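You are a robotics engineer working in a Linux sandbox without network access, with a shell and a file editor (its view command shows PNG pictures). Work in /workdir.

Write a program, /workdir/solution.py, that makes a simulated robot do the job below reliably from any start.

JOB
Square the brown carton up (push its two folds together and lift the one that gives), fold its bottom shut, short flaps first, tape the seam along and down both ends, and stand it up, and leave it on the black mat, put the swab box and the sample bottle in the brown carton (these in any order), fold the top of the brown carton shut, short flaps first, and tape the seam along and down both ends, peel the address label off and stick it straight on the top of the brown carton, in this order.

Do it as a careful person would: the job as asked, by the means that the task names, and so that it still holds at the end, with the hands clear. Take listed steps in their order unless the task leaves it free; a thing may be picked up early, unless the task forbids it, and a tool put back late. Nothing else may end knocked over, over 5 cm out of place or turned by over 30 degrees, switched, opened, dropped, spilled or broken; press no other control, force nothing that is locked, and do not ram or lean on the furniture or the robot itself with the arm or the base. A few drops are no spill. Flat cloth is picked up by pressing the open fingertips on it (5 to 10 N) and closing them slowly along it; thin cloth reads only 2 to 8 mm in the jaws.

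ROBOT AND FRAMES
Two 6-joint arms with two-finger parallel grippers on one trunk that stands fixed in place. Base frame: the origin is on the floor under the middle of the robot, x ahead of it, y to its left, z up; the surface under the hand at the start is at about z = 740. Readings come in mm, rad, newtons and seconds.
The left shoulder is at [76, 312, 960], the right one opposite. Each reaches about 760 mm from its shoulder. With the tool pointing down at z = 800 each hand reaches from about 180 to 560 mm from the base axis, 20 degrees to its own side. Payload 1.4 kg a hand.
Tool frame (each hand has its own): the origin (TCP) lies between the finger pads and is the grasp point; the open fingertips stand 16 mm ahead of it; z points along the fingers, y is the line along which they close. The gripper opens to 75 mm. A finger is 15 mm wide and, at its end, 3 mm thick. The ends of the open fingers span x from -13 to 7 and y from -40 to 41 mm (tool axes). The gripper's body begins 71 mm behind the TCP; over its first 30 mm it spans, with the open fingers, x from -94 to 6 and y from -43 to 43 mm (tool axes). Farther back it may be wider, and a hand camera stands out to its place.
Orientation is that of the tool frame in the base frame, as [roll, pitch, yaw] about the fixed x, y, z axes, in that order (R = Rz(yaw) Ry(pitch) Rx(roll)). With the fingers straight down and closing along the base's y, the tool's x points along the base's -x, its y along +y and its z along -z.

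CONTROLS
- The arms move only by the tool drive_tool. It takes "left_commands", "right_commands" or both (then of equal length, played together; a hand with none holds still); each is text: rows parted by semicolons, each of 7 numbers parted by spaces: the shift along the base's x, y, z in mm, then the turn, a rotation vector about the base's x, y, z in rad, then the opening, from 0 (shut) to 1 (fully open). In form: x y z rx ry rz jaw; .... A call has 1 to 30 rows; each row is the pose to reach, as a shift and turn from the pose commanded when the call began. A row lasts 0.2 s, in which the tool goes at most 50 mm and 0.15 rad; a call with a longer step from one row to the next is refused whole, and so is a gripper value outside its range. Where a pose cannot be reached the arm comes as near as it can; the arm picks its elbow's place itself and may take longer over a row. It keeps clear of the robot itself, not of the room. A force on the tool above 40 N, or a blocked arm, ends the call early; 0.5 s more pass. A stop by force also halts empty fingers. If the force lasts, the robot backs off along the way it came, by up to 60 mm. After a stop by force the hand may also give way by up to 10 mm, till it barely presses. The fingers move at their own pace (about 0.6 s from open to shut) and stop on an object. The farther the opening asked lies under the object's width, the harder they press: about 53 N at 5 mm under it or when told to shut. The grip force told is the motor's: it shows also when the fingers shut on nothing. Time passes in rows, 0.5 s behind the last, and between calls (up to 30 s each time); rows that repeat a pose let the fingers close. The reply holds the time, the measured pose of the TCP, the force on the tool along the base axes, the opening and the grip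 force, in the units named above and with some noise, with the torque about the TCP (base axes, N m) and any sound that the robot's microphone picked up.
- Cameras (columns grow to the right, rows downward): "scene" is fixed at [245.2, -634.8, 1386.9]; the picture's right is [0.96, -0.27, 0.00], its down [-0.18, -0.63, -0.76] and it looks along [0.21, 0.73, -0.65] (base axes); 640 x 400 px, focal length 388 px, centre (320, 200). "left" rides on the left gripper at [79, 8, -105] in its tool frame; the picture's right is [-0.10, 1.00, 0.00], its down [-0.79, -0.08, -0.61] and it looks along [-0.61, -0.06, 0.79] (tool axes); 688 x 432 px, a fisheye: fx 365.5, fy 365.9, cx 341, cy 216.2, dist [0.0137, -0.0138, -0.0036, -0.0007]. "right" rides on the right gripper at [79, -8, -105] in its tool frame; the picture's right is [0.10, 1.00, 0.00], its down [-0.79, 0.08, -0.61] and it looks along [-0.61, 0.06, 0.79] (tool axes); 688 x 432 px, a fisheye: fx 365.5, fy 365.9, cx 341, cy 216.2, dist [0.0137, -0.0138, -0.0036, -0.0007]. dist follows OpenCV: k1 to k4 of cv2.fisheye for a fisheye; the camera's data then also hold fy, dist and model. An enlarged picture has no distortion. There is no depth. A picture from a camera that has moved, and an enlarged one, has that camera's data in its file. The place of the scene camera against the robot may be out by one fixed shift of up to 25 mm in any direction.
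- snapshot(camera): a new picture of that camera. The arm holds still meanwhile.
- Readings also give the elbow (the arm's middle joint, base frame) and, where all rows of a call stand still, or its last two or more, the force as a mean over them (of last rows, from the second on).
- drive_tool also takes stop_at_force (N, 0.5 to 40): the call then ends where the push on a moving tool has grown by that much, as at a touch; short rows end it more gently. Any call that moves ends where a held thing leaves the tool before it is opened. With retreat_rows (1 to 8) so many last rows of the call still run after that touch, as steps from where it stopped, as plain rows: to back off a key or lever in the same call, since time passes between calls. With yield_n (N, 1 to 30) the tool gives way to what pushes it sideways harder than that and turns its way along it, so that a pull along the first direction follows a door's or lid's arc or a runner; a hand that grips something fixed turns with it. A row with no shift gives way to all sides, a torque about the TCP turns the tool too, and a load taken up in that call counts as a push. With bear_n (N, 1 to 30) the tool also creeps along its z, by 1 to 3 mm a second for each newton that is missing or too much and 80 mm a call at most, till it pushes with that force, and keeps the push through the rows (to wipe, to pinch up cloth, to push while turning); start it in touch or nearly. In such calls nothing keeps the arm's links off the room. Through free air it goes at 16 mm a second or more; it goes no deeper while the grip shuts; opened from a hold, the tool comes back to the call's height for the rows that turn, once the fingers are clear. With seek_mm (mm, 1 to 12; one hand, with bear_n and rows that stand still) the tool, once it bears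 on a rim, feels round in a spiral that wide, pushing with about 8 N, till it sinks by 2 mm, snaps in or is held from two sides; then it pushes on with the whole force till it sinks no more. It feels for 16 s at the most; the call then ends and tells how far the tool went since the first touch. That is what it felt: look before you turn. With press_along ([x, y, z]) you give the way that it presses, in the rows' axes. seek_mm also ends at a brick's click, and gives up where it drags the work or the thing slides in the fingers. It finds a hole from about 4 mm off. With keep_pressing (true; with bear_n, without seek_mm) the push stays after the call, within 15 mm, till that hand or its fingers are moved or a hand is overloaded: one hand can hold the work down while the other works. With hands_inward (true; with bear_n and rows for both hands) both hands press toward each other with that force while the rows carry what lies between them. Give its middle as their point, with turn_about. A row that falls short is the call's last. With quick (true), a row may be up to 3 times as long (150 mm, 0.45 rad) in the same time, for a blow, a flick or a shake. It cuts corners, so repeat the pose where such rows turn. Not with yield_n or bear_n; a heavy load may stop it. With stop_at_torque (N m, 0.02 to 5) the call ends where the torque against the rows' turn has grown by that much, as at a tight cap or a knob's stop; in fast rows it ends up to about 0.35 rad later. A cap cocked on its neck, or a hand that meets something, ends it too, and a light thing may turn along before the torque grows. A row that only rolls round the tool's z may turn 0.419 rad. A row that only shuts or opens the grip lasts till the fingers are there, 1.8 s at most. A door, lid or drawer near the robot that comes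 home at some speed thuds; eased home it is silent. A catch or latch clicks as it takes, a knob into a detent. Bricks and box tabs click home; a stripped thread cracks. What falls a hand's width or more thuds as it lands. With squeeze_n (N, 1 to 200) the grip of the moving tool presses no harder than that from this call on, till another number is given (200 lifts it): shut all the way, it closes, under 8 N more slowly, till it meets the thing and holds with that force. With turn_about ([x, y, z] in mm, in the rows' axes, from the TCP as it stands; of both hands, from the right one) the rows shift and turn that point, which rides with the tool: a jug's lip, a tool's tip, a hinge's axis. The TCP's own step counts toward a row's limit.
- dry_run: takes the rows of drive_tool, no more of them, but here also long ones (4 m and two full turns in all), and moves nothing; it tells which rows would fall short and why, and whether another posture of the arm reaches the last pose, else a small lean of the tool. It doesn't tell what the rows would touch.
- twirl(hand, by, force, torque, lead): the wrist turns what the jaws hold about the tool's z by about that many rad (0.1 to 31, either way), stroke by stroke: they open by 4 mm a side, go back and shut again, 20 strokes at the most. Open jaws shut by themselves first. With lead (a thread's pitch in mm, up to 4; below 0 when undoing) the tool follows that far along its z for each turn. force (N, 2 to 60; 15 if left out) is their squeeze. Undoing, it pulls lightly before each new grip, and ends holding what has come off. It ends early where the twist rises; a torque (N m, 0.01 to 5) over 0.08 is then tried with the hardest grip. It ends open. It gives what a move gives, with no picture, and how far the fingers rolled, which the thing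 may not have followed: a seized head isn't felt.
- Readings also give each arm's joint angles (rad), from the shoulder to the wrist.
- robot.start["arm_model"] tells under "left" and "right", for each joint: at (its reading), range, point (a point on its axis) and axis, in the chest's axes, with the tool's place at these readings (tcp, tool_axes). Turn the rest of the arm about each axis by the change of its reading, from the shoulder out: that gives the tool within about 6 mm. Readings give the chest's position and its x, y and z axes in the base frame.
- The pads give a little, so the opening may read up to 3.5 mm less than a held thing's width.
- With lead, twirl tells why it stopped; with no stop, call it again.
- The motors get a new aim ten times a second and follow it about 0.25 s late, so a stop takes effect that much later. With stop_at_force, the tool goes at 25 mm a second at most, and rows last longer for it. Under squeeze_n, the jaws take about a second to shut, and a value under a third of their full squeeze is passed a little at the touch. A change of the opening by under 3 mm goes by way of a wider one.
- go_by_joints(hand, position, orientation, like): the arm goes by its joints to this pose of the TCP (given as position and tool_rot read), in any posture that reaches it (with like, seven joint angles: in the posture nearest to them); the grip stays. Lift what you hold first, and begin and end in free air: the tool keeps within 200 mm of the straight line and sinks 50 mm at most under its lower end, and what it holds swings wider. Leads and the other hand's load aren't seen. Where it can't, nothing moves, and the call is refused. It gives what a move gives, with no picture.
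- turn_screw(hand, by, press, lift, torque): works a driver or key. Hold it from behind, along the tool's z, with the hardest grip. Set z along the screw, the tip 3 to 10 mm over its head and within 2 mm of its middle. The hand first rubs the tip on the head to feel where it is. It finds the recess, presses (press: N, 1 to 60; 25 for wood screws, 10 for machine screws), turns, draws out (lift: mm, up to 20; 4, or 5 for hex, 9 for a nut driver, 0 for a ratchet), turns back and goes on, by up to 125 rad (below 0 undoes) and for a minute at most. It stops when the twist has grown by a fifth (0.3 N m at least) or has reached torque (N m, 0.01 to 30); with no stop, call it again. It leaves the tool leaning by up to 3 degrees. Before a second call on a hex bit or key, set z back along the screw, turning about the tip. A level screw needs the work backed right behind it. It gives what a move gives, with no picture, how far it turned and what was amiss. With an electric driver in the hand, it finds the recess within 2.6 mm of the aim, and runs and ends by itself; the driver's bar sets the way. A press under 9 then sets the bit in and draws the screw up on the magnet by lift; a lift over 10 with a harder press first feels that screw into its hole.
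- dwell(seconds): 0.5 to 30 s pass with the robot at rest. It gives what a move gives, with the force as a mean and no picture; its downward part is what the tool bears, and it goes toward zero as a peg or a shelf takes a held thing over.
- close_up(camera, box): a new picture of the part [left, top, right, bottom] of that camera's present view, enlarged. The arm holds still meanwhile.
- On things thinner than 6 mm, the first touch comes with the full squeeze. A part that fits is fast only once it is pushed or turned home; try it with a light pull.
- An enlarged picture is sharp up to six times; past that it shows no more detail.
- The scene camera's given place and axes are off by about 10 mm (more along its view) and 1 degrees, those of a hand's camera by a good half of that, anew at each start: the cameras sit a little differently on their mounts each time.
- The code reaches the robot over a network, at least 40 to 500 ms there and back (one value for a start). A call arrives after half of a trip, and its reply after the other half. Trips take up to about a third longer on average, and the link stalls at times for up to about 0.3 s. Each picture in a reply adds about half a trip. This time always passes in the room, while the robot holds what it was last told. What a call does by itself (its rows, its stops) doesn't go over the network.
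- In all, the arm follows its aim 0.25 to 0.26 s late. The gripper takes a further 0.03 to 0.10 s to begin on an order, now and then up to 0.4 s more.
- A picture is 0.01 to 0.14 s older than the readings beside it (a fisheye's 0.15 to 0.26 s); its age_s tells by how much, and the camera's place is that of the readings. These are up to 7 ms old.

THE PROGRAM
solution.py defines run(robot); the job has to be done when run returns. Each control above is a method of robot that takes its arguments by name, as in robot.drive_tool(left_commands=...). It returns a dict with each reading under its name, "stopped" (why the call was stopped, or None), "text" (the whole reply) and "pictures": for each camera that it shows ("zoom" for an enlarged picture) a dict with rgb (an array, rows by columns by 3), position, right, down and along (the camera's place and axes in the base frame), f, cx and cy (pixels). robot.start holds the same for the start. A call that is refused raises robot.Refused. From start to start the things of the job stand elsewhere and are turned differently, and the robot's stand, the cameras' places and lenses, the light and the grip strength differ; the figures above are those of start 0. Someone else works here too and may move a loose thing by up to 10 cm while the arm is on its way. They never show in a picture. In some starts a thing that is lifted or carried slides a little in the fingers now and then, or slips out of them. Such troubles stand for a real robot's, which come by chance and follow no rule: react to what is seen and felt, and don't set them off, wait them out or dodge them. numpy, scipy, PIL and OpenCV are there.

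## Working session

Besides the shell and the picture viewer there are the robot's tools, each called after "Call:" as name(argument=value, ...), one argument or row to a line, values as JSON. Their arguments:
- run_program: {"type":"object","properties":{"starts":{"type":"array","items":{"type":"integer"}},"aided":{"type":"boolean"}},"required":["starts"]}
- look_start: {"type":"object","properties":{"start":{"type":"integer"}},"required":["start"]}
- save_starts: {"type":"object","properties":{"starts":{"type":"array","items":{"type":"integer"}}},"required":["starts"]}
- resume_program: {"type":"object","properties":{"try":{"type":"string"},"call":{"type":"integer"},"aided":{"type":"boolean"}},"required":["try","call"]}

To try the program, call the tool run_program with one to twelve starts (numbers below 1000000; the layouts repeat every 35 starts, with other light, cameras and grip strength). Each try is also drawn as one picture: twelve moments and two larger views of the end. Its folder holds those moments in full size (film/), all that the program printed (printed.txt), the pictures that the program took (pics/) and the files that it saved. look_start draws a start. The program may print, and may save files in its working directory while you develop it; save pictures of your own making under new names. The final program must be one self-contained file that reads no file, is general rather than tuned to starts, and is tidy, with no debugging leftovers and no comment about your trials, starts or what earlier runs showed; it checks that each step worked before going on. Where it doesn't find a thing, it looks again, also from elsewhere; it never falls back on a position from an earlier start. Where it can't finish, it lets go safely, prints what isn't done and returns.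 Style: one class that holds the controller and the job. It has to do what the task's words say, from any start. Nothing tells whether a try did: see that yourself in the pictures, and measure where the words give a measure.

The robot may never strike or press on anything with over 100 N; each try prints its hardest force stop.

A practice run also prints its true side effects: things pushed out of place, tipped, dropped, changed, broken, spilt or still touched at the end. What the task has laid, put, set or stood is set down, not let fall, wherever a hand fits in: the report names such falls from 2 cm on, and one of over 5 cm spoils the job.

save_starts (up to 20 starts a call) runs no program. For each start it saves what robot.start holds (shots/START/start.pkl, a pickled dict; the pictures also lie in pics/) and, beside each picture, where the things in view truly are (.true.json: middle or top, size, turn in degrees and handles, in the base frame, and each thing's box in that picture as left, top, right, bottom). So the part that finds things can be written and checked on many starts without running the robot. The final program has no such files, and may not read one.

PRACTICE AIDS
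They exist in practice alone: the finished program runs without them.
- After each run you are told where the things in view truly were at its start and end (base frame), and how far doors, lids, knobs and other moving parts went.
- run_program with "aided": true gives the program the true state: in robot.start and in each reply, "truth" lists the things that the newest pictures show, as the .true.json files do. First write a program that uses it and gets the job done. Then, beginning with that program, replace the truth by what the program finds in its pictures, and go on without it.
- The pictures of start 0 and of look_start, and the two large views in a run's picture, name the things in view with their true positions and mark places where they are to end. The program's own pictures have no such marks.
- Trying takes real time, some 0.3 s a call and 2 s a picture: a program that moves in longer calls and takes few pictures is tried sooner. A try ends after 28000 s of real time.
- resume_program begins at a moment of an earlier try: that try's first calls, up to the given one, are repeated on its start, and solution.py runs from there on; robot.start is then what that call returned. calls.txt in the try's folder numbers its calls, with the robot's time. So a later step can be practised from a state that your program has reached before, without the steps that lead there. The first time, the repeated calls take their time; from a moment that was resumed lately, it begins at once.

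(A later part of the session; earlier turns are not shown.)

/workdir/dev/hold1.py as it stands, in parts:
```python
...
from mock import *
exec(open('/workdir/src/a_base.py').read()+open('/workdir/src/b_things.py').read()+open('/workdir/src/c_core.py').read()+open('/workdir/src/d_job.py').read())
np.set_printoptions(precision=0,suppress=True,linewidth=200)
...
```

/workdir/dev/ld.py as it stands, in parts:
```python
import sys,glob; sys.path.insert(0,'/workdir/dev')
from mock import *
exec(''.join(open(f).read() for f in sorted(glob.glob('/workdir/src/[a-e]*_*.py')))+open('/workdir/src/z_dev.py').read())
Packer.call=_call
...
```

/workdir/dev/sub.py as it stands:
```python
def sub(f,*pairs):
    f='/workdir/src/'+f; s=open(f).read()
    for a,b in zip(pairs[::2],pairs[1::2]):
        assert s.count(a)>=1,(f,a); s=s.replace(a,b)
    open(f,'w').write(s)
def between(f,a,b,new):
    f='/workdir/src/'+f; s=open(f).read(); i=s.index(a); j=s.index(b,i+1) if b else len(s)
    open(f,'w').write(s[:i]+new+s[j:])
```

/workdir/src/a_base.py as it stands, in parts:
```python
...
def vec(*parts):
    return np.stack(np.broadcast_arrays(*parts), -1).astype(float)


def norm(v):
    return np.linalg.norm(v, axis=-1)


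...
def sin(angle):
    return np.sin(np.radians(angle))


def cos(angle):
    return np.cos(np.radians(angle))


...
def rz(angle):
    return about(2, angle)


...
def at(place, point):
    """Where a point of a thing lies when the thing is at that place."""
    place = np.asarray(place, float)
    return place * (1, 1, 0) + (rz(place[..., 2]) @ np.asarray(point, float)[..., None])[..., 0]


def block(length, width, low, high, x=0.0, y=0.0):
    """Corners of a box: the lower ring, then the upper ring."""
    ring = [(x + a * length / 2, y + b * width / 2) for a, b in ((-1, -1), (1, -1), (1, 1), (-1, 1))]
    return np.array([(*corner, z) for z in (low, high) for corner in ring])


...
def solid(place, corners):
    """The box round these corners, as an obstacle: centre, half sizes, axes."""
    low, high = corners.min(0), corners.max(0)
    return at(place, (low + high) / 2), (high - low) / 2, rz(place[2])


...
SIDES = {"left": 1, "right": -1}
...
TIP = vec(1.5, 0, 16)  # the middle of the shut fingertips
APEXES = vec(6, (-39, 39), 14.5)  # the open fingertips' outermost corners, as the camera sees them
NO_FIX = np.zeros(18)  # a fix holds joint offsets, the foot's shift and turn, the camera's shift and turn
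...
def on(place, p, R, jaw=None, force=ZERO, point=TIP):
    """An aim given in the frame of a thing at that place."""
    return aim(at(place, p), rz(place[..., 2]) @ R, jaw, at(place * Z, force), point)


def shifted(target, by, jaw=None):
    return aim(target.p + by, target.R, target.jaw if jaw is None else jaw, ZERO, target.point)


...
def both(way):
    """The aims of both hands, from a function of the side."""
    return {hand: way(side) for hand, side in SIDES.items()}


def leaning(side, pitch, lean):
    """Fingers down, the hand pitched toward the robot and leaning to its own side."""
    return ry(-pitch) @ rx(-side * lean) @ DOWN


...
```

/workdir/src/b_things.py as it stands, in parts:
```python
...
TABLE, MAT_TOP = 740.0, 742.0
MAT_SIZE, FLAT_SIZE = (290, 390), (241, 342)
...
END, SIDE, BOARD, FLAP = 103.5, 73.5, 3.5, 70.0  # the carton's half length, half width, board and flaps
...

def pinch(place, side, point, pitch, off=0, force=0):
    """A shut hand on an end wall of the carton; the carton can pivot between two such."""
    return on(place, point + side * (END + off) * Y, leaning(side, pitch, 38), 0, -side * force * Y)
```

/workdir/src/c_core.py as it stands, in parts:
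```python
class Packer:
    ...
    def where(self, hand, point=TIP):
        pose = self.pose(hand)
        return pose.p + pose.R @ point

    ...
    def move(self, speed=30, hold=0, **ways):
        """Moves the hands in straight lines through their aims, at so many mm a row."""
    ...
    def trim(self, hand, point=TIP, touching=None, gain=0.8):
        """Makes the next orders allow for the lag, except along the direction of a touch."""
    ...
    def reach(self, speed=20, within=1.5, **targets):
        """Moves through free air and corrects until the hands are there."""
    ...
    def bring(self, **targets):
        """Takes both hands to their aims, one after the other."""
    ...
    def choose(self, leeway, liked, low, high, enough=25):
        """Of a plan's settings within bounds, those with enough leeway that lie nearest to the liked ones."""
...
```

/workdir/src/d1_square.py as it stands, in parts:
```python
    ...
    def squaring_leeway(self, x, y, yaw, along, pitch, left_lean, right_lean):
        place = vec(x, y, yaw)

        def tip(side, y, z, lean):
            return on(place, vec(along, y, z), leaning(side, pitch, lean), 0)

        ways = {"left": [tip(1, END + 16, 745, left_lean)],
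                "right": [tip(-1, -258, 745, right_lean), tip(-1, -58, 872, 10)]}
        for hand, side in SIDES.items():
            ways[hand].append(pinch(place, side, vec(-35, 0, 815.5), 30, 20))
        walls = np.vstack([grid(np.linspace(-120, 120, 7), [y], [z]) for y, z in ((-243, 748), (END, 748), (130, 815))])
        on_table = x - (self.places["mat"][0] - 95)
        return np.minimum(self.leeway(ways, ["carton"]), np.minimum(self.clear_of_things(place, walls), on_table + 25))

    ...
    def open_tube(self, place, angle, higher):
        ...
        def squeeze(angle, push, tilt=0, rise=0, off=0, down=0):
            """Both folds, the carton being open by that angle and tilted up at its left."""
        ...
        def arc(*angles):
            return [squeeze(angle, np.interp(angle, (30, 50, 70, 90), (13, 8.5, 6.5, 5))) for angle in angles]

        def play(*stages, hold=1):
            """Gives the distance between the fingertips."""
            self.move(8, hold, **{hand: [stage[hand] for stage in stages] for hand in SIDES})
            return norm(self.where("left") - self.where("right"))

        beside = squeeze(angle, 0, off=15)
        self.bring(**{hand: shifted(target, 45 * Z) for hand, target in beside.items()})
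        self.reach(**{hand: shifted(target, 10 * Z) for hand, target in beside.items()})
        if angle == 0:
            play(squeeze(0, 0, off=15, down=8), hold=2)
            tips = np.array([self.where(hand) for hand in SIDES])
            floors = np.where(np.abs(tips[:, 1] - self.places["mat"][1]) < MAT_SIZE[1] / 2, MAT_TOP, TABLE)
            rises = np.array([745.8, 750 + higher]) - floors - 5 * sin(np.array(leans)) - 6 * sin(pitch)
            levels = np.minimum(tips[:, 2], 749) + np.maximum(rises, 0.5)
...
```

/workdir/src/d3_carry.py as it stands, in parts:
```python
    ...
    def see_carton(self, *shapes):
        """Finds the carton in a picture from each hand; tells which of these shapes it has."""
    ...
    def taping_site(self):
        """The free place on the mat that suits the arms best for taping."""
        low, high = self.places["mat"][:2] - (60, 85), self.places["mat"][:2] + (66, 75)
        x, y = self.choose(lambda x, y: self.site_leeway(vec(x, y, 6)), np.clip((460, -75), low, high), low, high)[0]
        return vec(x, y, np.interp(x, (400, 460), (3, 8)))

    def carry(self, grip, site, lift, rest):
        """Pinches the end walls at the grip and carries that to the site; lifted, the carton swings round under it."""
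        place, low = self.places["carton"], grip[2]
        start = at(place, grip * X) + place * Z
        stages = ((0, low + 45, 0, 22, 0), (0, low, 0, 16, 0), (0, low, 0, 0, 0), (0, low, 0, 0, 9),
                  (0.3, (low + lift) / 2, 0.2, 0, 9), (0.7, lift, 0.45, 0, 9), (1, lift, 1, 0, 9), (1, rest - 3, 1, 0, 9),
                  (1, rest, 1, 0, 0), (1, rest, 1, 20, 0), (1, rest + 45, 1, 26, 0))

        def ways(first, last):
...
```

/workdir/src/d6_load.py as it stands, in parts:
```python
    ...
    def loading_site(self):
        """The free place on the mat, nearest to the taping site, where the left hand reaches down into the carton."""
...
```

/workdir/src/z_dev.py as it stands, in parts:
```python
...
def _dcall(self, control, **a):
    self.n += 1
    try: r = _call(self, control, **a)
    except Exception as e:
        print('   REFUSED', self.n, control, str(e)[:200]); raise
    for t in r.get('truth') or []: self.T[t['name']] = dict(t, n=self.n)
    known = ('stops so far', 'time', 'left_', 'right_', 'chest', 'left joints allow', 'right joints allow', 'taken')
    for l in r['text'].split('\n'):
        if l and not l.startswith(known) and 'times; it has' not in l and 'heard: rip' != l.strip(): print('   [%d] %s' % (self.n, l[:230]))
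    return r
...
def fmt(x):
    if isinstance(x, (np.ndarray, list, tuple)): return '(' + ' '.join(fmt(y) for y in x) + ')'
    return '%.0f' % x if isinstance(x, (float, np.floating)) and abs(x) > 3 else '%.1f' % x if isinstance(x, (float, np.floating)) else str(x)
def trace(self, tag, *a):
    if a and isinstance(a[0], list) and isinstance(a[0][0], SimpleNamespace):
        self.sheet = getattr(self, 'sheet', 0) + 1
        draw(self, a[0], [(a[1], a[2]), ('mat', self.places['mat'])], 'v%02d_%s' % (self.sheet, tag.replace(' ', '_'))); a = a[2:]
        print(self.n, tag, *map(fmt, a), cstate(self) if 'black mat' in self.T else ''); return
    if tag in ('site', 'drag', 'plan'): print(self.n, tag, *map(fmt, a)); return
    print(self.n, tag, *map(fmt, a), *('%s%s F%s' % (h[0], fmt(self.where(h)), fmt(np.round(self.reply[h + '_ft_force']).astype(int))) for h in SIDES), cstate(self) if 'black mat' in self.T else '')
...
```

Call:
run_program(
  starts=[0,3,8],
  aided=true,
)

```text
start 0: the program ran to its end; ended at 255 s after 119 calls; force stops 0; side effects: none; picture: runs/059_start0/film.png
truly, at the start (base frame, mm): brown carton middle [382.0, -87.0, 744.0], turned -94.0 degrees; black mat top [435.0, -50.0, 742.0], turned -90.0 degrees; swab box middle [465.0, 234.0, 760.0], turned 28.0 degrees; brown carton inside top [338.0, -84.0, 815.0], turned -94.0 degrees; sample bottle middle [322.0, 204.0, 777.0], turned -44.0 degrees; address label middle [591.0, 230.0, 815.0], turned -86.0 degrees; brown carton left bottom flap middle [302.0, -51.0, 750.0], turned to 0.0 degrees (shut 90.0, open 0.0); brown carton front bottom flap middle [296.0, -81.0, 744.0], turned to 0.0 degrees (shut 90.0, open 0.0); brown carton left wall middle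 [384.0, -57.0, 750.0], turned to 2.0 degrees (shut 90.0, open 0.0); brown carton back bottom flap middle [287.0, -221.0, 753.0], turned to 0.0 degrees (shut 90.0, open 0.0); brown carton back wall middle [373.0, -226.0, 753.0], turned to 178.0 degrees (shut 90.0, open 0.0); brown carton right bottom flap middle [289.0, -251.0, 746.0], turned to -0.0 degrees (shut 90.0, open 0.0); brown carton left top flap middle [467.0, -62.0, 750.0], turned to 0.0 degrees (shut 90.0, open 0.0); brown carton right wall middle [372.0, -257.0, 746.0], turned to 2.0 degrees (shut 90.0, open 0.0); brown carton front top flap middle [469.0, -92.0, 744.0], turned to 0.0 degrees (shut 90.0, open 0.0); brown carton back top flap middle [460.0, -232.0, 753.0], turned to 0.0 degrees (shut 90.0, open 0.0)
truly, at the end (base frame, mm): brown carton middle [470.0, -74.0, 744.0], turned -77.0 degrees; swab box middle [465.0, 234.0, 760.0], turned 28.0 degrees; sample bottle middle [322.0, 204.0, 777.0], turned -44.0 degrees; address label middle [591.0, 230.0, 815.0], turned -86.0 degrees; brown carton right bottom flap middle [413.0, -197.0, 815.0], turned to 0.1 degrees (shut 90.0, open 0.0); brown carton right wall middle [494.0, -179.0, 815.0], turned to 85.1 degrees (shut 90.0, open 0.0); brown carton back bottom flap middle [388.0, -105.0, 887.0], turned to 0.4 degrees (shut 90.0, open 0.0); brown carton back wall middle [472.0, -85.0, 887.0], turned to 94.9 degrees (shut 90.0, open 0.0); brown carton right top flap middle [574.0, -161.0, 815.0], turned to 0.1 degrees (shut 90.0, open 0.0); red tape gun middle [370.0, -315.0, 769.0], turned -52.0 degrees; brown carton back top flap middle [557.0, -66.0, 887.0], turned to 0.2 degrees (shut 90.0, open 0.0); brown carton left bottom flap middle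 [368.0, 1.0, 816.0], turned to 0.0 degrees (shut 90.0, open 0.0); brown carton left wall middle [448.0, 20.0, 816.0], turned to 85.1 degrees (shut 90.0, open 0.0); brown carton front bottom flap middle [386.0, -93.0, 744.0], turned to 0.8 degrees (shut 90.0, open 0.0); brown carton left top flap middle [529.0, 37.0, 816.0], turned to 1.3 degrees (shut 90.0, open 0.0); green tea towel middle [408.0, -526.0, 757.0]
truly, parts that move: brown carton left bottom flap turns from 90 (shut) to 0 (open) degrees: 0 at the start, 0 to 0 on the way, 0 at the end; brown carton front bottom flap turns from 90 (shut) to 0 (open) degrees: 0 at the start, 0 to 1.3 on the way, 0.8 at the end; brown carton left wall turns from 90 (shut) to 0 (open) degrees: 2 at the start, 2 to 135 on the way, 85.1 at the end; brown carton back bottom flap turns from 90 (shut) to 0 (open) degrees: 0 at the start, 0 to 0.4 on the way, 0.4 at the end; brown carton back wall turns from 90 (shut) to 0 (open) degrees: 178 at the start, 45 to 178 on the way, 94.9 at the end; brown carton right bottom flap turns from 90 (shut) to 0 (open) degrees: -0 at the start, -0 to 0.1 on the way, 0.1 at the end; brown carton left top flap turns from 90 (shut) to 0 (open) degrees: 0 at the start, 0 to 2.4 on the way, 1.3 at the end; brown carton right wall turns from 90 (shut) to 0 (open) degrees: 2 at the start, 2 to 135 on the way, 85.1 at the end

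start 3: the program ran to its end; ended at 336 s after 149 calls; force stops 0; side effects: none; picture: runs/059_start3/film.png
truly, at the start (base frame, mm): brown carton middle [380.0, 70.0, 744.0], turned -90.0 degrees; black mat top [385.0, 0.0, 742.0], turned -90.0 degrees; swab box middle [307.0, 259.0, 760.0], turned 50.0 degrees; brown carton inside top [335.0, 70.0, 815.0], turned -90.0 degrees; sample bottle middle [425.0, 329.0, 777.0], turned 29.0 degrees; address label middle [540.0, 275.0, 815.0], turned -90.0 degrees; brown carton back bottom flap middle [294.0, -70.0, 753.0], turned to 0.0 degrees (shut 90.0, open 0.0); brown carton front bottom flap middle [294.0, 70.0, 744.0], turned to 0.0 degrees (shut 90.0, open 0.0); brown carton right bottom flap middle [298.0, -100.0, 746.0], turned to -0.0 degrees (shut 90.0, open 0.0); brown carton left bottom flap middle [298.0, 100.0, 750.0], turned to 0.0 degrees (shut 90.0, open 0.0); brown carton back wall middle [380.0, -70.0, 753.0], turned to 178.0 degrees (shut 90.0, open 0.0); brown carton right wall middle [380.0, -100.0, 746.0], turned to 2.0 degrees (shut 90.0, open 0.0); brown carton left wall middle [380.0, 100.0, 750.0], turned to 2.0 degrees (shut 90.0, open 0.0); brown carton back top flap middle [466.0, -70.0, 753.0], turned to 0.0 degrees (shut 90.0, open 0.0); brown carton left top flap middle [462.0, 100.0, 750.0], turned to 0.0 degrees (shut 90.0, open 0.0); brown carton right top flap middle [462.0, -100.0, 746.0], turned to -0.0 degrees (shut 90.0, open 0.0)
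truly, at the end (base frame, mm): brown carton middle [488.0, -64.0, 863.0], turned -80.0 degrees; black mat top [385.0, 0.0, 742.0], turned -90.0 degrees; swab box middle [329.0, 279.0, 760.0], turned 47.0 degrees; brown carton inside top [559.0, -51.0, 907.0], turned -80.0 degrees; sample bottle middle [423.0, 331.0, 777.0], turned 24.0 degrees; address label middle [540.0, 275.0, 815.0], turned -90.0 degrees; brown carton left bottom flap middle [542.0, 46.0, 945.0], turned to -0.2 degrees (shut 90.0, open 0.0); brown carton right bottom flap middle [578.0, -154.0, 945.0], turned to 0.4 degrees (shut 90.0, open 0.0); brown carton left wall middle [541.0, 46.0, 862.0], turned to 87.2 degrees (shut 90.0, open 0.0); brown carton front bottom flap middle [489.0, -64.0, 950.0], turned to 0.5 degrees (shut 90.0, open 0.0); brown carton back bottom flap middle [631.0, -45.0, 948.0], turned to 0.2 degrees (shut 90.0, open 0.0); brown carton right wall middle [577.0, -155.0, 862.0], turned to 87.2 degrees (shut 90.0, open 0.0); brown carton back wall middle [630.0, -45.0, 861.0], turned to 92.7 degrees (shut 90.0, open 0.0); brown carton left top flap middle [540.0, 45.0, 780.0], turned to 1.2 degrees (shut 90.0, open 0.0); red tape gun middle [387.0, -262.0, 769.0], turned -51.0 degrees; brown carton right top flap middle [576.0, -154.0, 780.0], turned to 0.5 degrees (shut 90.0, open 0.0)
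truly, parts that move: brown carton back bottom flap turns from 90 (shut) to 0 (open) degrees: 0 at the start, -0.1 to 0.3 on the way, 0.2 at the end; brown carton front bottom flap turns from 90 (shut) to 0 (open) degrees: 0 at the start, 0 to 0.9 on the way, 0.5 at the end; brown carton right bottom flap turns from 90 (shut) to 0 (open) degrees: -0 at the start, -0 to 0.5 on the way, 0.4 at the end; brown carton left bottom flap turns from 90 (shut) to 0 (open) degrees: 0 at the start, -0.2 to 0 on the way, -0.2 at the end; brown carton back wall turns from 90 (shut) to 0 (open) degrees: 178 at the start, 45 to 178 on the way, 92.7 at the end; brown carton right wall turns from 90 (shut) to 0 (open) degrees: 2 at the start, 2 to 135 on the way, 87.2 at the end; brown carton left wall turns from 90 (shut) to 0 (open) degrees: 2 at the start, 2 to 135 on the way, 87.2 at the end; brown carton back top flap turns from 90 (shut) to 0 (open) degrees: 0 at the start, 0 to 0.1 on the way, 0.1 at the end

start 8: the program ran to its end; ended at 64 s after 37 calls; force stops 1, the hardest at 47 N; side effects: none; picture: runs/059_start8/film.png
truly, at the start (base frame, mm): brown carton middle [430.0, 70.0, 744.0], turned -90.0 degrees; black mat top [435.0, 0.0, 742.0], turned -90.0 degrees; swab box middle [503.0, 287.0, 760.0], turned 88.0 degrees; brown carton inside top [385.0, 70.0, 815.0], turned -90.0 degrees; sample bottle middle [363.0, 324.0, 777.0], turned 83.0 degrees; address label middle [590.0, 275.0, 815.0], turned -90.0 degrees; brown carton back bottom flap middle [344.0, -70.0, 753.0], turned to 0.0 degrees (shut 90.0, open 0.0); brown carton right bottom flap middle [348.0, -100.0, 746.0], turned to -0.0 degrees (shut 90.0, open 0.0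); brown carton front bottom flap middle [344.0, 70.0, 744.0], turned to 0.0 degrees (shut 90.0, open 0.0); brown carton left bottom flap middle [348.0, 100.0, 750.0], turned to 0.0 degrees (shut 90.0, open 0.0); brown carton back wall middle [430.0, -70.0, 753.0], turned to 178.0 degrees (shut 90.0, open 0.0); brown carton right wall middle [430.0, -100.0, 746.0], turned to 2.0 degrees (shut 90.0, open 0.0); brown carton left wall middle [430.0, 100.0, 750.0], turned to 2.0 degrees (shut 90.0, open 0.0); brown carton back top flap middle [516.0, -70.0, 753.0], turned to 0.0 degrees (shut 90.0, open 0.0); brown carton front top flap middle [516.0, 70.0, 744.0], turned to 0.0 degrees (shut 90.0, open 0.0); brown carton left top flap middle [512.0, 100.0, 750.0], turned to 0.0 degrees (shut 90.0, open 0.0)
truly, at the end (base frame, mm): brown carton middle [431.0, 74.0, 744.0], turned -90.0 degrees; black mat top [435.0, 0.0, 742.0], turned -90.0 degrees; swab box middle [503.0, 287.0, 760.0], turned 88.0 degrees; brown carton inside top [386.0, 74.0, 815.0], turned -90.0 degrees; sample bottle middle [363.0, 324.0, 777.0], turned 83.0 degrees; address label middle [590.0, 275.0, 815.0], turned -90.0 degrees; brown carton right wall middle [430.0, -96.0, 746.0], turned to 2.0 degrees (shut 90.0, open 0.0); brown carton right bottom flap middle [347.0, -95.0, 746.0], turned to -0.0 degrees (shut 90.0, open 0.0); brown carton left wall middle [431.0, 104.0, 750.0], turned to 2.0 degrees (shut 90.0, open 0.0); brown carton left bottom flap middle [349.0, 105.0, 750.0], turned to 0.0 degrees (shut 90.0, open 0.0); brown carton back wall middle [430.0, -66.0, 753.0], turned to 178.0 degrees (shut 90.0, open 0.0); brown carton back bottom flap middle [344.0, -65.0, 753.0],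 turned to 0.0 degrees (shut 90.0, open 0.0); brown carton front bottom flap middle [345.0, 75.0, 744.0], turned to 0.0 degrees (shut 90.0, open 0.0); red tape gun middle [464.0, -296.0, 769.0], turned 10.0 degrees; brown carton left top flap middle [514.0, 104.0, 750.0], turned to 0.0 degrees (shut 90.0, open 0.0); brown carton back top flap middle [516.0, -66.0, 753.0], turned to 0.0 degrees (shut 90.0, open 0.0)
truly, parts that move: brown carton back bottom flap turns from 90 (shut) to 0 (open) degrees: 0 at the start, 0 to 0 on the way, 0 at the end; brown carton right bottom flap turns from 90 (shut) to 0 (open) degrees: -0 at the start, -0 to -0 on the way, -0 at the end; brown carton front bottom flap turns from 90 (shut) to 0 (open) degrees: 0 at the start, 0 to 0 on the way, 0 at the end; brown carton left bottom flap turns from 90 (shut) to 0 (open) degrees: 0 at the start, 0 to 0 on the way, 0 at the end; brown carton back wall turns from 90 (shut) to 0 (open) degrees: 178 at the start, 178 to 178 on the way, 178 at the end; brown carton right wall turns from 90 (shut) to 0 (open) degrees: 2 at the start, 2 to 2 on the way, 2 at the end; brown carton left wall turns from 90 (shut) to 0 (open) degrees: 2 at the start, 2 to 2 on the way, 2 at the end; brown carton back top flap turns from 90 (shut) to 0 (open) degrees: 0 at the start, 0 to 0 on the way, 0 at the end
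```

```bash
cd /workdir; N=70 ./logs
```

```text
== 059_start0
DONE 0 survey the table call 23 time 41.0
mat(2.2 13 1.5) flat(6 -2.5 1.3) apex (-7 -5 8 -7) (-26 2.8 -10 6) gun(10 1.1 0.2) box(4 4 5) bottle(3 3 0.0) label(2.7 5 1.1)
DONE 1 bring the contents near call 23 time 41.0
27 tube (387 -78 -2.3) 1.6 C=[387 -74 744] y-94 t0 
27 site (383 -30 -1.0 -1.0 6 32 27) 20 (387 -78 -2.3) 10
27 drag (384 -148 -2.3) (380 -95 -1.2) 10 12
37 tube (388 -30 0.4) 0.0 C~[385 -27 744] y-93 t0 
37 site (383 -30 -1.0 -1.0 6 32 27) 20 (388 -30 0.4) 15
42 floor 0.1 0.0 (30 28) (742 740) (7432 7489) l(386 93 742) F(-2 2 9) r(393 -294 741) F(0 -1 10) C~[385 -27 744] y-93 t0 
47 touch 339 l(386 69 746) F(0 6 3) r(390 -269 750) F(1 -6 0) C~[385 -27 744] y-93 t0 
48 lift 12 0 l(386 67 747) F(-2 12 1) r(391 -267 752) F(2 -13 -1) C~[385 -27 744] y-93 t0 
49 lift 12 20 l(385 67 764) F(3 12 0) r(391 -268 750) F(1 -13 -2) C~[385 -27 744] y-93 t0 LW=2
50 lift 17 22 l(386 65 768) F(1 15 0) r(394 -267 751) F(0 -17 -2) C~[385 -27 744] y-93 t0 LW=7
51 lift 22 25 l(386 64 771) F(-1 20 1) r(393 -265 751) F(0 -19 0) C~[385 -27 744] y-93 t0 LW=8
52 lift 26 40 l(386 60 788) F(-1 24 3) r(392 -263 753) F(1 -24 -2) C~[385 -27 744] y-93 t0 LW=13
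53 rock 307 l(385 68 746) F(-2 10 -1) r(392 -219 854) F(0 -8 4) C~[385 -27 744] y-93 t0 LW=50
54 arc 70 l(386 70 745) F(-1 6 0) r(391 -173 880) F(0 -4 8) C~[385 -27 744] y-93 t0 LW=73
55 arc 90 l(386 69 746) F(3 2 -2) r(391 -121 887) F(-3 -2 5) C~[385 -27 744] y-93 t0 LW=96
56 arc 110 l(385 69 745) F(-2 8 -1) r(387 -94 873) F(-2 -7 2) C~[385 -27 744] y-93 t0 LW=121
57 over l(382 69 793) F(-1 11 -9) r(383 -88 872) F(4 -13 21) C~[385 -27 744] y-93 t0 LW=135
58 off l(386 81 744) F(2 -1 -1) r(386 -158 887) F(-3 0 3) C~[385 -27 744] y-93 t0 LW=90
62 tube (382 -47 -3) 91 C~[385 -27 744] y-93 t0 LW=89
DONE 2 square the carton up call 62 time 126.1
64 locate gun (527 -356 5) (-0.6 5 1.6) 0.9 0.8 C=[382 -41 744] y-93 t0 LW=89
66 locate gun (531 -355 5) (3 0.9 0.1) 0.9 0.8 C=[382 -41 744] y-93 t0 LW=89
68 grip gun 22 l(396 91 924) F(0 0 0) r(456 -380 751) F(-1 0 1) C=[382 -41 744] y-93 t0 LW=89
69 plan ((387 -354 35) -3) ((384 -302 -50) -3.0)
75 put gun (384 -302 -50) l(396 91 924) F(2 1 -1) r(322 -257 820) F(-1 0 -2) C=[382 -41 744] y-93 t0 LW=89
DONE 3 lay the tape gun ready call 75 time 147.6
75 plan (460 -75 8) (28 9) 18
79 carry 4 l(353 58 817) F(-1 10 -1) r(339 -146 817) F(2 -9 0) C=[382 -40 744] y-94 t0 LW=87
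80 carry 7 l(445 26 930) F(-3 8 -2) r(474 -175 932) F(0 -8 0) C=[438 -71 850] y-83 t41 LW=87
81 carry 8 l(444 27 896) F(-1 7 0) r(473 -175 899) F(0 -9 2) C=[442 -71 816] y-83 t38 LW=87
82 carry None l(442 53 941) F(0 0 0) r(478 -205 943) F(-1 0 -1) C=[430 -77 744] y-80 t0 LW=86
86 see lying tube (433 -79 11) (69 119) (1.0 0.7) C~[430 -77 744] y-80 t0 LW=86
86 plan (460 -75 8) (45 9) 18
90 carry 4 l(378 15 816) F(-1 9 0) r(417 -185 817) F(3 -8 -1) C~[430 -77 744] y-80 t0 LW=87
91 carry 7 l(444 27 929) F(-3 7 0) r(473 -174 931) F(0 -8 0) C~[430 -77 744] y-80 t0 LW=89
92 carry 8 l(445 28 897) F(0 7 0) r(472 -174 897) F(0 -7 2) C~[430 -77 744] y-80 t0 LW=89
93 carry None l(441 55 942) F(0 -1 -1) r(477 -204 941) F(2 0 -2) C~[430 -77 744] y-80 t0 LW=87
97 see lying tube (452 -73 10) (75 108) (1.0 0.8) C=[449 -71 744] y-82 t0 LW=87
97 plan (460 -75 8) (45 9) 18
101 carry 4 l(400 21 818) F(-4 11 1) r(433 -179 817) F(-1 -8 -1) C=[451 -70 745] y-82 t1 LW=87
102 carry 7 l(444 26 930) F(-4 10 0) r(474 -174 931) F(0 -7 -1) C=[440 -72 851] y-83 t40 LW=87
103 carry 8 l(444 27 898) F(-2 8 2) r(475 -174 899) F(2 -8 2) C=[440 -71 819] y-83 t40 LW=87
104 carry None l(442 54 942) F(0 -1 -1) r(477 -205 943) F(2 0 -1) C=[421 -78 744] y-79 t0 LW=86
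108 see lying tube (423 -79 11) (68 112) (1.0 0.7) C=[421 -78 744] y-79 t0 LW=86
108 plan (460 -75 8) (45 9) 18
112 carry 4 l(368 14 818) F(0 7 0) r(407 -186 817) F(0 -8 0) C=[421 -73 745] y-79 t1 LW=85
113 carry 7 l(443 27 930) F(-4 9 -1) r(474 -173 931) F(-1 -8 0) C=[432 -70 853] y-82 t45 LW=85
114 carry 8 l(443 27 896) F(-2 9 0) r(474 -174 900) F(1 -8 2) C=[438 -70 818] y-82 t40 LW=86
115 carry None l(442 53 942) F(1 -1 -1) r(478 -203 943) F(0 1 1) C=[476 -56 744] y-77 t0 LW=85
119 see lying tube (477 -59 15) (74 121) (1.0 0.9) C=[477 -55 744] y-77 t0 LW=85
Traceback (most recent call last):
  File "solution.py", line 1717, in run
    step(); dsave(self, 'step%d' % k); print('DONE', k, name, 'call', self.n, 'time', self.reply['time'])
    ~~~~^^
  File "solution.py", line 1315, in stand
    raise RuntimeError("the carton does not stand")
RuntimeError: the carton does not stand
calls 119 cpu 28 time 254.7
== 059_start3
44 arc 90 l(366 164 752) F(0 0 0) r(366 -18 887) F(-2 -1 0) C~[389  68 744] y-90 t0 
45 arc 110 l(366 164 752) F(0 1 0) r(366 30 876) F(-2 -2 0) C~[389  68 744] y-90 t0 
46 over l(365 154 809) F(2 0 0) r(368 54 869) F(-2 0 0) C~[389  68 744] y-90 t0 
47 off l(367 182 749) F(1 -2 3) r(363 -60 882) F(2 2 1) C~[389  68 744] y-90 t0 
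51 tube (387 108 -0.7) 0.0 C=[385 110 744] y-90 t0 
51 site (395 79 -5 -25 16 28 27) 17 (387 108 -0.7) -0.4
51 drag (387 38 -0.7) (393 10 -4) 10 12
60 tube (392 92 -0.7) 0.0 C~[391  90 744] y-92 t0 
60 site (395 79 -5 -25 16 28 27) 17 (392 92 -0.7) 5
60 drag (391 22 -0.7) (390 8 -5) 10 12
69 tube (395 82 -3) 0.0 C=[393  82 744] y-95 t0 
69 site (395 79 -5 -25 16 28 27) 17 (395 82 -3) 10
73 floor -15 8 (30 25) (740 742) (7429 7463) l(387 208 740) F(-1 1 7) r(363 -182 743) F(0 -2 12) C=[393  82 744] y-95 t0 
76 touch 340 l(387 190 743) F(2 13 4) r(368 -150 752) F(-2 -3 1) C=[394  90 744] y-94 t0 
77 lift 12 0 l(386 188 744) F(3 16 2) r(368 -149 753) F(0 -7 -1) C=[393  90 744] y-94 t0 
78 lift 12 20 l(385 184 761) F(2 10 0) r(366 -153 751) F(-1 -10 -2) C=[392  85 755] y-94 t3 
79 lift 17 22 l(385 182 765) F(0 17 -1) r(365 -152 750) F(0 -15 -2) C=[391  84 754] y-94 t6 LW=6
80 lift 22 25 l(384 180 769) F(0 20 0) r(366 -151 751) F(-2 -19 0) C=[392  84 756] y-94 t7 LW=7
81 lift 26 40 l(382 177 786) F(3 25 3) r(367 -151 751) F(-1 -24 -1) C=[391  82 764] y-94 t12 LW=12
82 rock 309 l(387 183 745) F(-1 9 -2) r(369 -106 854) F(-1 -8 6) C=[393  82 745] y-94 t1 LW=50
83 arc 70 l(387 184 744) F(-1 6 -2) r(373 -63 878) F(-1 -6 8) C=[393  82 745] y-95 t1 LW=71
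84 arc 90 l(387 181 746) F(4 2 -4) r(377 -8 887) F(-2 -2 4) C=[392  78 747] y-95 t2 LW=97
85 arc 110 l(389 180 748) F(-1 6 0) r(368 19 870) F(-5 -8 1) C=[382  45 755] y-99 t6 LW=127
86 over l(386 178 796) F(2 11 -8) r(365 21 872) F(0 -12 24) C=[380  53 776] y-99 t19 LW=135
87 off l(388 196 743) F(2 -1 -2) r(367 -34 889) F(0 3 10) C=[381  40 744] y-100 t0 LW=97
   [88] the left forearm leant on something, up to 20 N
91 tube (381 39 -10) 91 C=[381  41 744] y-100 t0 LW=89
DONE 2 square the carton up call 91 time 193.4
93 locate gun (423 -296 12) (-0.5 4 1.3) 0.9 0.8 C=[381  41 744] y-100 t0 LW=89
95 locate gun (424 -294 12) (0.5 2.4 0.6) 0.9 0.7 C=[381  41 744] y-100 t0 LW=89
97 grip gun 22 l(367 200 901) F(1 0 -1) r(352 -327 750) F(0 -2 0) C=[381  41 744] y-100 t0 LW=89
98 plan ((307 -320 43) -4) ((395 -267 -51) -3)
104 put gun (395 -267 -51) l(367 200 901) F(-1 1 -1) r(334 -219 819) F(0 0 -1) C=[381  41 744] y-100 t0 LW=89
DONE 3 lay the tape gun ready call 104 time 217.5
104 plan (458 -75 8) (17 8) 18
108 carry 4 l(362 146 815) F(2 9 0) r(326 -55 816) F(-1 -8 -2) C=[380  42 744] y-100 t0 LW=88
109 carry 7 l(443 25 931) F(-2 10 1) r(472 -177 930) F(-1 -8 0) C=[477 -70 851] y-82 t13 LW=88
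110 carry 8 l(442 25 899) F(-1 7 1) r(472 -176 896) F(1 -8 0) C=[477 -70 818] y-82 t13 LW=88
111 carry None l(439 53 941) F(0 0 -1) r(476 -204 942) F(-2 1 0) C=[438 -74 744] y-80 t0 LW=86
115 see lying tube (440 -78 10) (86 108) (1.0 0.9) C=[438 -75 744] y-80 t0 LW=86
115 plan (458 -75 8) (41 7) 17
119 carry 4 l(387 16 817) F(-5 10 2) r(420 -184 815) F(3 -10 -1) C=[439 -74 744] y-80 t0 LW=87
120 carry 7 l(442 26 930) F(-3 10 -1) r(471 -175 931) F(-2 -8 -1) C=[445 -73 849] y-81 t36 LW=87
121 carry 8 l(443 26 896) F(-1 8 0) r(473 -175 898) F(1 -8 0) C=[445 -74 816] y-81 t37 LW=87
122 carry None l(441 53 942) F(0 0 -1) r(476 -204 943) F(-2 1 0) C=[467 -60 744] y-76 t0 LW=86
126 see lying tube (464 -63 12) (64 106) (1.0 0.8) C=[467 -60 744] y-76 t0 LW=86
126 plan (458 -75 8) (44 7) 18
130 carry 4 l(407 28 817) F(-3 11 3) r(449 -170 816) F(3 -10 0) C=[467 -57 744] y-77 t0 LW=86
131 carry 7 l(442 27 931) F(-5 9 0) r(472 -174 932) F(-2 -8 -1) C=[429 -74 854] y-80 t51 LW=85
132 carry 8 l(441 26 899) F(-2 10 2) r(471 -175 898) F(2 -9 0) C=[432 -73 824] y-79 t45 LW=84
133 carry None l(441 54 942) F(0 -1 -1) r(475 -204 941) F(2 0 1) C=[448 -69 744] y-69 t0 LW=84
137 see lying tube (447 -72 20) (60 98) (1.0 0.8) C=[448 -69 744] y-69 t0 LW=84
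137 plan (458 -75 8) (44 7) 18
141 carry 4 l(377 10 817) F(-4 10 4) r(447 -180 816) F(4 -9 0) C=[448 -64 744] y-69 t0 LW=84
142 carry 7 l(440 27 930) F(-4 9 -1) r(473 -174 932) F(-1 -8 -2) C=[412 -77 862] y-79 t63 LW=85
143 carry 8 l(442 25 900) F(-2 9 3) r(472 -175 898) F(2 -9 3) C=[409 -80 849] y-80 t66 FT=7 LW=87
144 carry None l(442 53 943) F(1 0 -1) r(476 -203 943) F(-3 0 -1) C=[495 -66 863] y-80 t91 LW=87
148 see standing tube (569 -56 11) (76 64) (1.0 0.5) C=[495 -66 863] y-80 t91 LW=87
DONE 4 stand the carton on end call 148 time 332.6
148 plan 22 (-145)
  File "solution.py", line 1363, in fold
    self.bring(**{hand: shifted(target, 45 * Z) for hand, target in tips(0, forces, 22).items()})
    ~~~~~~~~~~^^^^^^^^^^^^^^^^^^^^^^^^^^^^^^^^^^^^^^^^^^^^^^^^^^^^^^^^^^^^^^^^^^^^^^^^^^^^^^^^^^^
  File "solution.py", line 690, in bring
    self.travel(other, targets[other])
    ~~~~~~~~~~~^^^^^^^^^^^^^^^^^^^^^^^
  File "solution.py", line 667, in travel
    raise RuntimeError("the %s hand cannot reach its next pose" % hand)
RuntimeError: the right hand cannot reach its next pose
calls 149 cpu 32 time 335.9
== 059_start8
DONE 0 survey the table call 23 time 37.9
mat(-6 12 1.7) flat(-0.5 -4 -0.1) apex (-4 -8 -2.1 -9) (6 5 -4 4) gun(-0.6 -2.6 -0.8) box(5 -0.5 -1.3) bottle(4 2.4 -0.0) label(3 -1.1 -0.0)
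DONE 1 bring the contents near call 23 time 37.9
27 tube (423 86 1.6) 0.0 C=[422  82 744] y-90 t0 
27 site (393 89 -5 -10 12 31 25) 21 (423 86 1.6) 14
32 floor -30 13 (29 23) (740 742) (7444 7492) l(385 209 742) F(0 5 15) r(396 -179 744) F(0 -4 13) C=[422  82 744] y-90 t0 
   [37] stopped in row 3 (left hand): the force on the tool passed its limit at 47 N (the readings are from after the stop); the commanded pose is now the measured one
  File "solution.py", line 1097, in play
    self.move(8, hold, **{hand: [stage[hand] for stage in stages] for hand in SIDES})
    ~~~~~~~~~^^^^^^^^^^^^^^^^^^^^^^^^^^^^^^^^^^^^^^^^^^^^^^^^^^^^^^^^^^^^^^^^^^^^^^^^
  File "solution.py", line 574, in move
    return self.drive(orders, {hand: jaw[1:] for hand, jaw in jaws.items()}, hold)
           ~~~~~~~~~~^^^^^^^^^^^^^^^^^^^^^^^^^^^^^^^^^^^^^^^^^^^^^^^^^^^^^^^^^^^^^
  File "solution.py", line 544, in drive
    raise RuntimeError("a move was cut short: %s" % (reply["stopped"] or "out of reach"))
RuntimeError: a move was cut short: stopped in row 3 (left hand): the force on the tool passed its limit at 47 N (the readings are from after the stop); the commanded pose is now the measured one
calls 37 cpu 11 time 64.3
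```

```bash
cd /workdir; head -28 runs/059_start3/log.txt | cut -c1-200; tail -8 runs/059_start8/calls.txt | cut -c1-900
```

```text
DONE 0 survey the table call 22 time 40.7
mat(8 -2.6 -0.5) flat(0.5 -0.7 0.6) apex (0.8 -11 0.9 -11) (-10 -0.4 -4 1.1) gun(4 -1.2 0.6) box(0.0 1.6 0.1) bottle(0.6 5 -0.0) label(1.4 2.9 0.8)
DONE 1 bring the contents near call 22 time 40.7
26 tube (390 71 -1.1) 2.7 C~[389  68 744] y-90 t0 
26 site (381 76 -2.2 -8 13 30 21) 16 (390 71 -1.1) 14
31 floor -24 14 (29 23) (742 742) (7454 7474) l(370 192 745) F(3 -1 9) r(356 -193 743) F(-2 -6 21) C~[389  68 744] y-90 t0 
36 touch 341 l(365 174 747) F(-1 7 2) r(362 -168 750) F(0 -6 0) C~[389  68 744] y-90 t0 
37 lift 12 0 l(365 172 747) F(2 11 2) r(362 -166 750) F(1 -11 -2) C~[389  68 744] y-90 t0 
38 lift 12 20 l(362 172 765) F(-1 11 -1) r(362 -166 750) F(1 -11 -1) C~[389  68 744] y-90 t0 
39 lift 17 22 l(362 170 770) F(-1 16 0) r(362 -166 751) F(1 -16 -1) C~[389  68 744] y-90 t0 
40 lift 22 25 l(360 169 773) F(-1 20 0) r(363 -164 752) F(-1 -20 -2) C~[389  68 744] y-90 t0 
41 lift 26 40 l(357 167 787) F(0 24 1) r(363 -163 752) F(2 -24 -5) C~[389  68 744] y-90 t0 
42 rock 271 l(365 154 758) F(0 0 -1) r(366 -97 859) F(2 1 1) C~[389  68 744] y-90 t0 
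43 arc 70 l(365 160 755) F(-2 0 0) r(365 -61 880) F(0 -1 1) C~[389  68 744] y-90 t0 
44 arc 90 l(366 164 752) F(0 0 0) r(366 -18 887) F(-2 -1 0) C~[389  68 744] y-90 t0 
45 arc 110 l(366 164 752) F(0 1 0) r(366 30 876) F(-2 -2 0) C~[389  68 744] y-90 t0 
46 over l(365 154 809) F(2 0 0) r(368 54 869) F(-2 0 0) C~[389  68 744] y-90 t0 
47 off l(367 182 749) F(1 -2 3) r(363 -60 882) F(2 2 1) C~[389  68 744] y-90 t0 
51 tube (387 108 -0.7) 0.0 C=[385 110 744] y-90 t0 
51 site (395 79 -5 -25 16 28 27) 17 (387 108 -0.7) -0.4
51 drag (387 38 -0.7) (393 10 -4) 10 12
60 tube (392 92 -0.7) 0.0 C~[391  90 744] y-92 t0 
60 site (395 79 -5 -25 16 28 27) 17 (392 92 -0.7) 5
60 drag (391 22 -0.7) (390 8 -5) 10 12
69 tube (395 82 -3) 0.0 C=[393  82 744] y-95 t0 
69 site (395 79 -5 -25 16 28 27) 17 (395 82 -3) 10
73 floor -15 8 (30 25) (740 742) (7429 7463) l(387 208 740) F(-1 1 7) r(363 -182 743) F(0 -2 12) C=[393  82 744] y-95 t0 
76 touch 340 l(387 190 743) F(2 13 4) r(368 -150 752) F(-2 -3 1) C=[394  90 744] y-94 t0 
30 56.6 s drive_tool
31 57.6 s drive_tool
32 59.0 s drive_tool
33 60.1 s drive_tool
34 61.1 s drive_tool
35 62.1 s drive_tool
36 63.1 s drive_tool
37 64.3 s drive_tool
```

View /workdir/runs/059_start8/film.png

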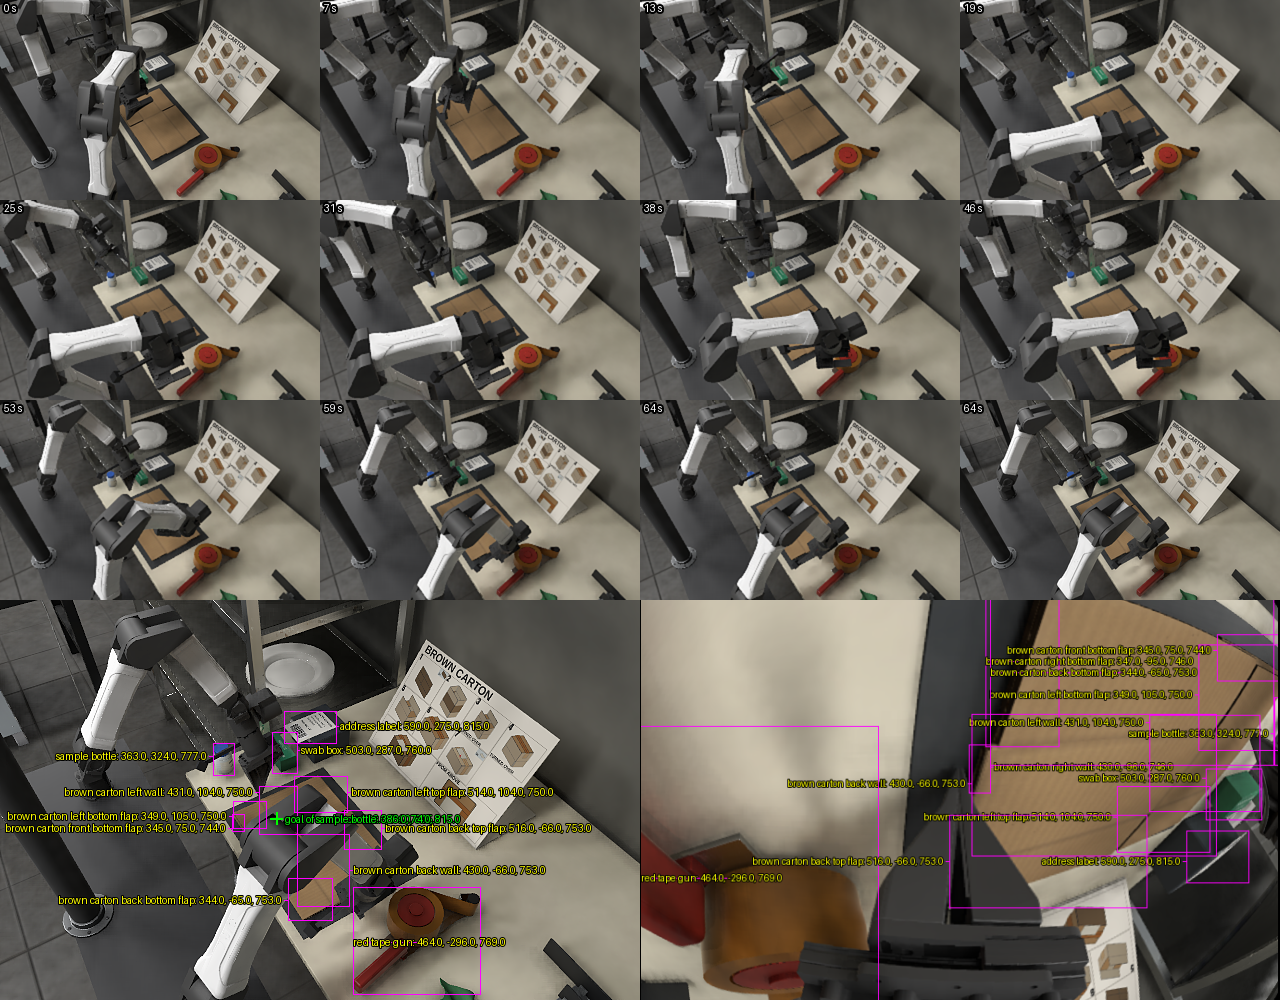

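```bash
cd /workdir; cat > /tmp/e.py <<'EOF'
import sys; sys.path.insert(0,'/workdir/dev')
from sub import *
between('d1_square.py','        beside = squeeze(angle, 0, off=15)',None,'''        def amiss(span, angle):
            """By how much the fingertips are farther apart than the folds should be."""
            return span - shut + 340 - np.hypot(200 + 140 * cos(angle), 140 * sin(angle))

        beside, shut = squeeze(angle, 0, off=12), 337
        self.bring(**{hand: shifted(target, 45 * Z) for hand, target in beside.items()})
        self.reach(**{hand: shifted(target, 10 * Z) for hand, target in beside.items()})
        if angle == 0:
            play(squeeze(0, 0, off=12, down=8), hold=2)
            tips = np.array([self.where(hand) for hand in SIDES])
            steps = (MAT_TOP - TABLE) * (np.abs(tips[:, 1] - self.places["mat"][1]) > MAT_SIZE[1] / 2 - 3)
            rises = np.array([3.8, 8 + higher]) - 5 * sin(np.array(leans)) - 6 * sin(pitch)
            levels = np.minimum(tips[:, 2] + steps, 744.5) + np.maximum(rises, 1.2)
            self.trace("floor", along, pitch, leans, steps, list(levels * 10))
            for off in (12, 12, 7, 2, -3):
                play(squeeze(0, 0, off=off))
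                self.trace("near", off)
                for hand in SIDES:
                    self.trim(hand, touching=rz(place[2]) @ Y, gain=0.7)
            shut = play(squeeze(0, 5), squeeze(0, 12))
            self.trace("touch", shut)
            play(squeeze(0, 12, rise=20), squeeze(0, 25, rise=28), squeeze(0, 26, rise=40), hold=3)
            self.trace("lift")
            span = play(squeeze(0, 17, rise=50), squeeze(10, 16, rise=25), squeeze(20, 15), *arc(35), hold=2)
            self.trace("rock", span, amiss(span, 35))
            if not -14 < amiss(span, 35) < 8:
                play(squeeze(20, 8), squeeze(8, 6), squeeze(0, 3), squeeze(0, 0, off=15))
                return
        else:
            play(beside, squeeze(angle, 5))
        for step in range(max(50, int(angle) // 20 * 20 + 30), 111, 20):
            span = play(*arc(step - 10, step))
            self.trace("arc", step, amiss(span, step))
            if step < 60 and amiss(span, step) < -18:
                play(squeeze(step, 0, off=20))
                return
        play(squeeze(122, 6, 8), squeeze(134, 6, 16), hold=18)
        self.trace("over")
        play(squeeze(122, 3, 8), squeeze(110, 2), squeeze(98, 1), squeeze(86, 0), squeeze(84, 0, off=12))
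        self.trace("off")

''')
between('b_things.py','def pinch(',None,'''def pinch(place, side, point, pitch, off=0, force=0):
    """A shut hand on an end wall of the carton, which it touches with one corner only, so that the carton can pivot."""
    R = leaning(side, pitch, 38) @ rz(20 * side)
    return on(place, point + side * (END + off) * Y, R, 0, -side * force * Y, CORNER)


''')
sub('a_base.py','APEXES =','CORNER = vec(7, 0, 16)  # their corner at the camera\'s side\nAPEXES =')
between('d3_carry.py','    def carry(',None,'''    def carry(self, grip, site, lift, landing):
        """Pinches the end walls at the grip, lifts that point and brings it to its landing on the site.

        Off its centre of weight, the lifted carton swings round until the mat stops it.
        """
        place = self.places["carton"]
        start, end = (at(spot, point * X) + spot * Z for spot, point in ((place, grip), (site, landing)))
        low, rest = grip[2], landing[2]
        stages = ((0, low + 45, 22, 0), (0, low, 16, 0), (0, low, 0, 0), (0, low, 0, 7), (0.2, (low + lift) / 2, 0, 7),
                  (0.6, lift, 0, 7), (1, lift, 0, 7), (1, rest - 2, 0, 7), (1, rest, 0, 0), (1, rest, 20, 0),
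                  (1, rest + 45, 26, 0))

        def ways(first, last):
            return both(lambda side: [pinch(start + share * (end - start), side, z * Z, first + share * (last - first),
                                            off, force) for share, z, off, force in stages])

        pitches, leeway = self.choose(lambda *pitches: self.leeway(ways(*pitches), ["carton"]),
                                      (25, 10), (0, -10), (55, 50), 18)
        self.trace("plan", site, pitches, leeway)
        way = ways(*pitches)

        def play(speed, first, last):
            self.move(speed, 3, **{hand: way[hand][first:last] for hand in SIDES})
            self.trace("carry", last)
            return norm(self.where("left", CORNER) - self.where("right", CORNER)) - 2 * END

        self.bring(**{hand: way[hand][0] for hand in SIDES})
        self.reach(within=3, **{hand: way[hand][1] for hand in SIDES})
        if abs(play(6, 2, 4)) < 15:
            play(10, 4, 7)
            play(7, 7, 8)
            play(9, 8, None)
            self.places["carton"] = site
        else:
            self.move(9, **{hand: way[hand][1::-1] for hand in SIDES})
        self.solids["carton"] = [solid(self.places["carton"], block(200, 2 * END, TABLE, rest + 90))]

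    def stand(self):
        """Stands the lying tube on its top flaps, at the taping site."""
        site = self.taping_site()
        for _ in range(4):
            self.carry(vec(-38, 0, 790), site, 914, vec(-25.5, 0, 900.5))
            if self.see_carton("standing tube", "lying tube") == "standing tube":
                return self.slide(site, "standing tube")
        raise RuntimeError("the carton does not stand")

    def slide(self, site, shape):
        """Slides the standing carton to a site."""
        grip = Z * (830 if shape == "standing tube" else 815)
        for _ in range(4):
            if (np.abs(self.places["carton"] - site) < (16, 16, 5)).all():
                return
            self.carry(grip, site, grip[2], grip)
            self.see_carton(shape)
        raise RuntimeError("the carton does not come to its place")

    def turn_over(self):
        """Turns the carton over toward the far side, in two quarters, and stands it where it is to be filled."""
        site = self.loading_site()
        for _ in range(4):
            self.carry(vec(-48, 0, 843), (self.places["carton"] + site) / 2 + 10 * X, 906, vec(-14, 0, 863.5))
            if self.see_carton("tall", "lying") == "lying":
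                break
        else:
            raise RuntimeError("the carton does not tip over")
        for _ in range(4):
            self.carry(vec(-5, 0, 785), site, 851, vec(-30.5, 0, 834))
            if self.see_carton("tall", "lying") == "tall":
                return
        raise RuntimeError("the carton does not stand up")

''')
sub('d1_square.py','pinch(place, side, vec(-35, 0, 815.5), 30, 20)','pinch(place, side, vec(-38, 0, 790), 25, 20)')
sub('z_dev.py',"print('   [%d] %s' % (self.n, l[:230]))","print('   [%d] %s' % (self.n, l[:230]), *([fmt(x) for x in q0 + [a.q for a in self.arms.values()]] if not l.startswith('heard') else []))",
"    self.n += 1\n","    self.n += 1; q0 = [x.q for x in self.arms.values()]\n")
EOF
python3 /tmp/e.py; cat dev/p1.py | head -40; cat dev/ld.py
```

```text
from lay import *
for n in (map(int,sys.argv[1:]) if sys.argv[1:] else range(35)):
    P=lay(n); m=P.places['mat']; o=[]; P.trace=lambda tag,*a:o.append(fmt(a))
    P.note('carton',m+(0,20,0),'lying tube'); site=P.taping_site()
    g=P.butt_grip(); pit=atan(g[1][0,2],-g[1][2,2]); st=P.plan_stage([g,BY_THE_NECK]); P.note('gun',st); P.note('carton',site,'tall')
    ls=P.loading_site(); P.note('carton',ls,'tall'); G=[]
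    for k in('box','bottle'):
        if k not in P.places: continue
        s,l=P.plan_grip(k,12)
        if l<0: s,l=P.plan_grip(k,60)
        G.append(fmt((s[1],s[2],l)))
    print(n,fmt(m[:2]),'site',fmt(site),'pit',fmt(pit),'stage',o[0],'load',o[1],*G)
import sys,glob; sys.path.insert(0,'/workdir/dev')
from mock import *
exec(''.join(open(f).read() for f in sorted(glob.glob('/workdir/src/[a-e]*_*.py')))+open('/workdir/src/z_dev.py').read())
Packer.call=_call
def views(run):
    V=pickle.load(open(glob.glob('/workdir/runs/%s*/views.pkl'%run)[0],'rb'))
    for v in V: v.rgb,v.red,v.yellow,v.light=(x.astype('f4') for x in (v.rgb,v.red,v.yellow,v.light))
    return V
```

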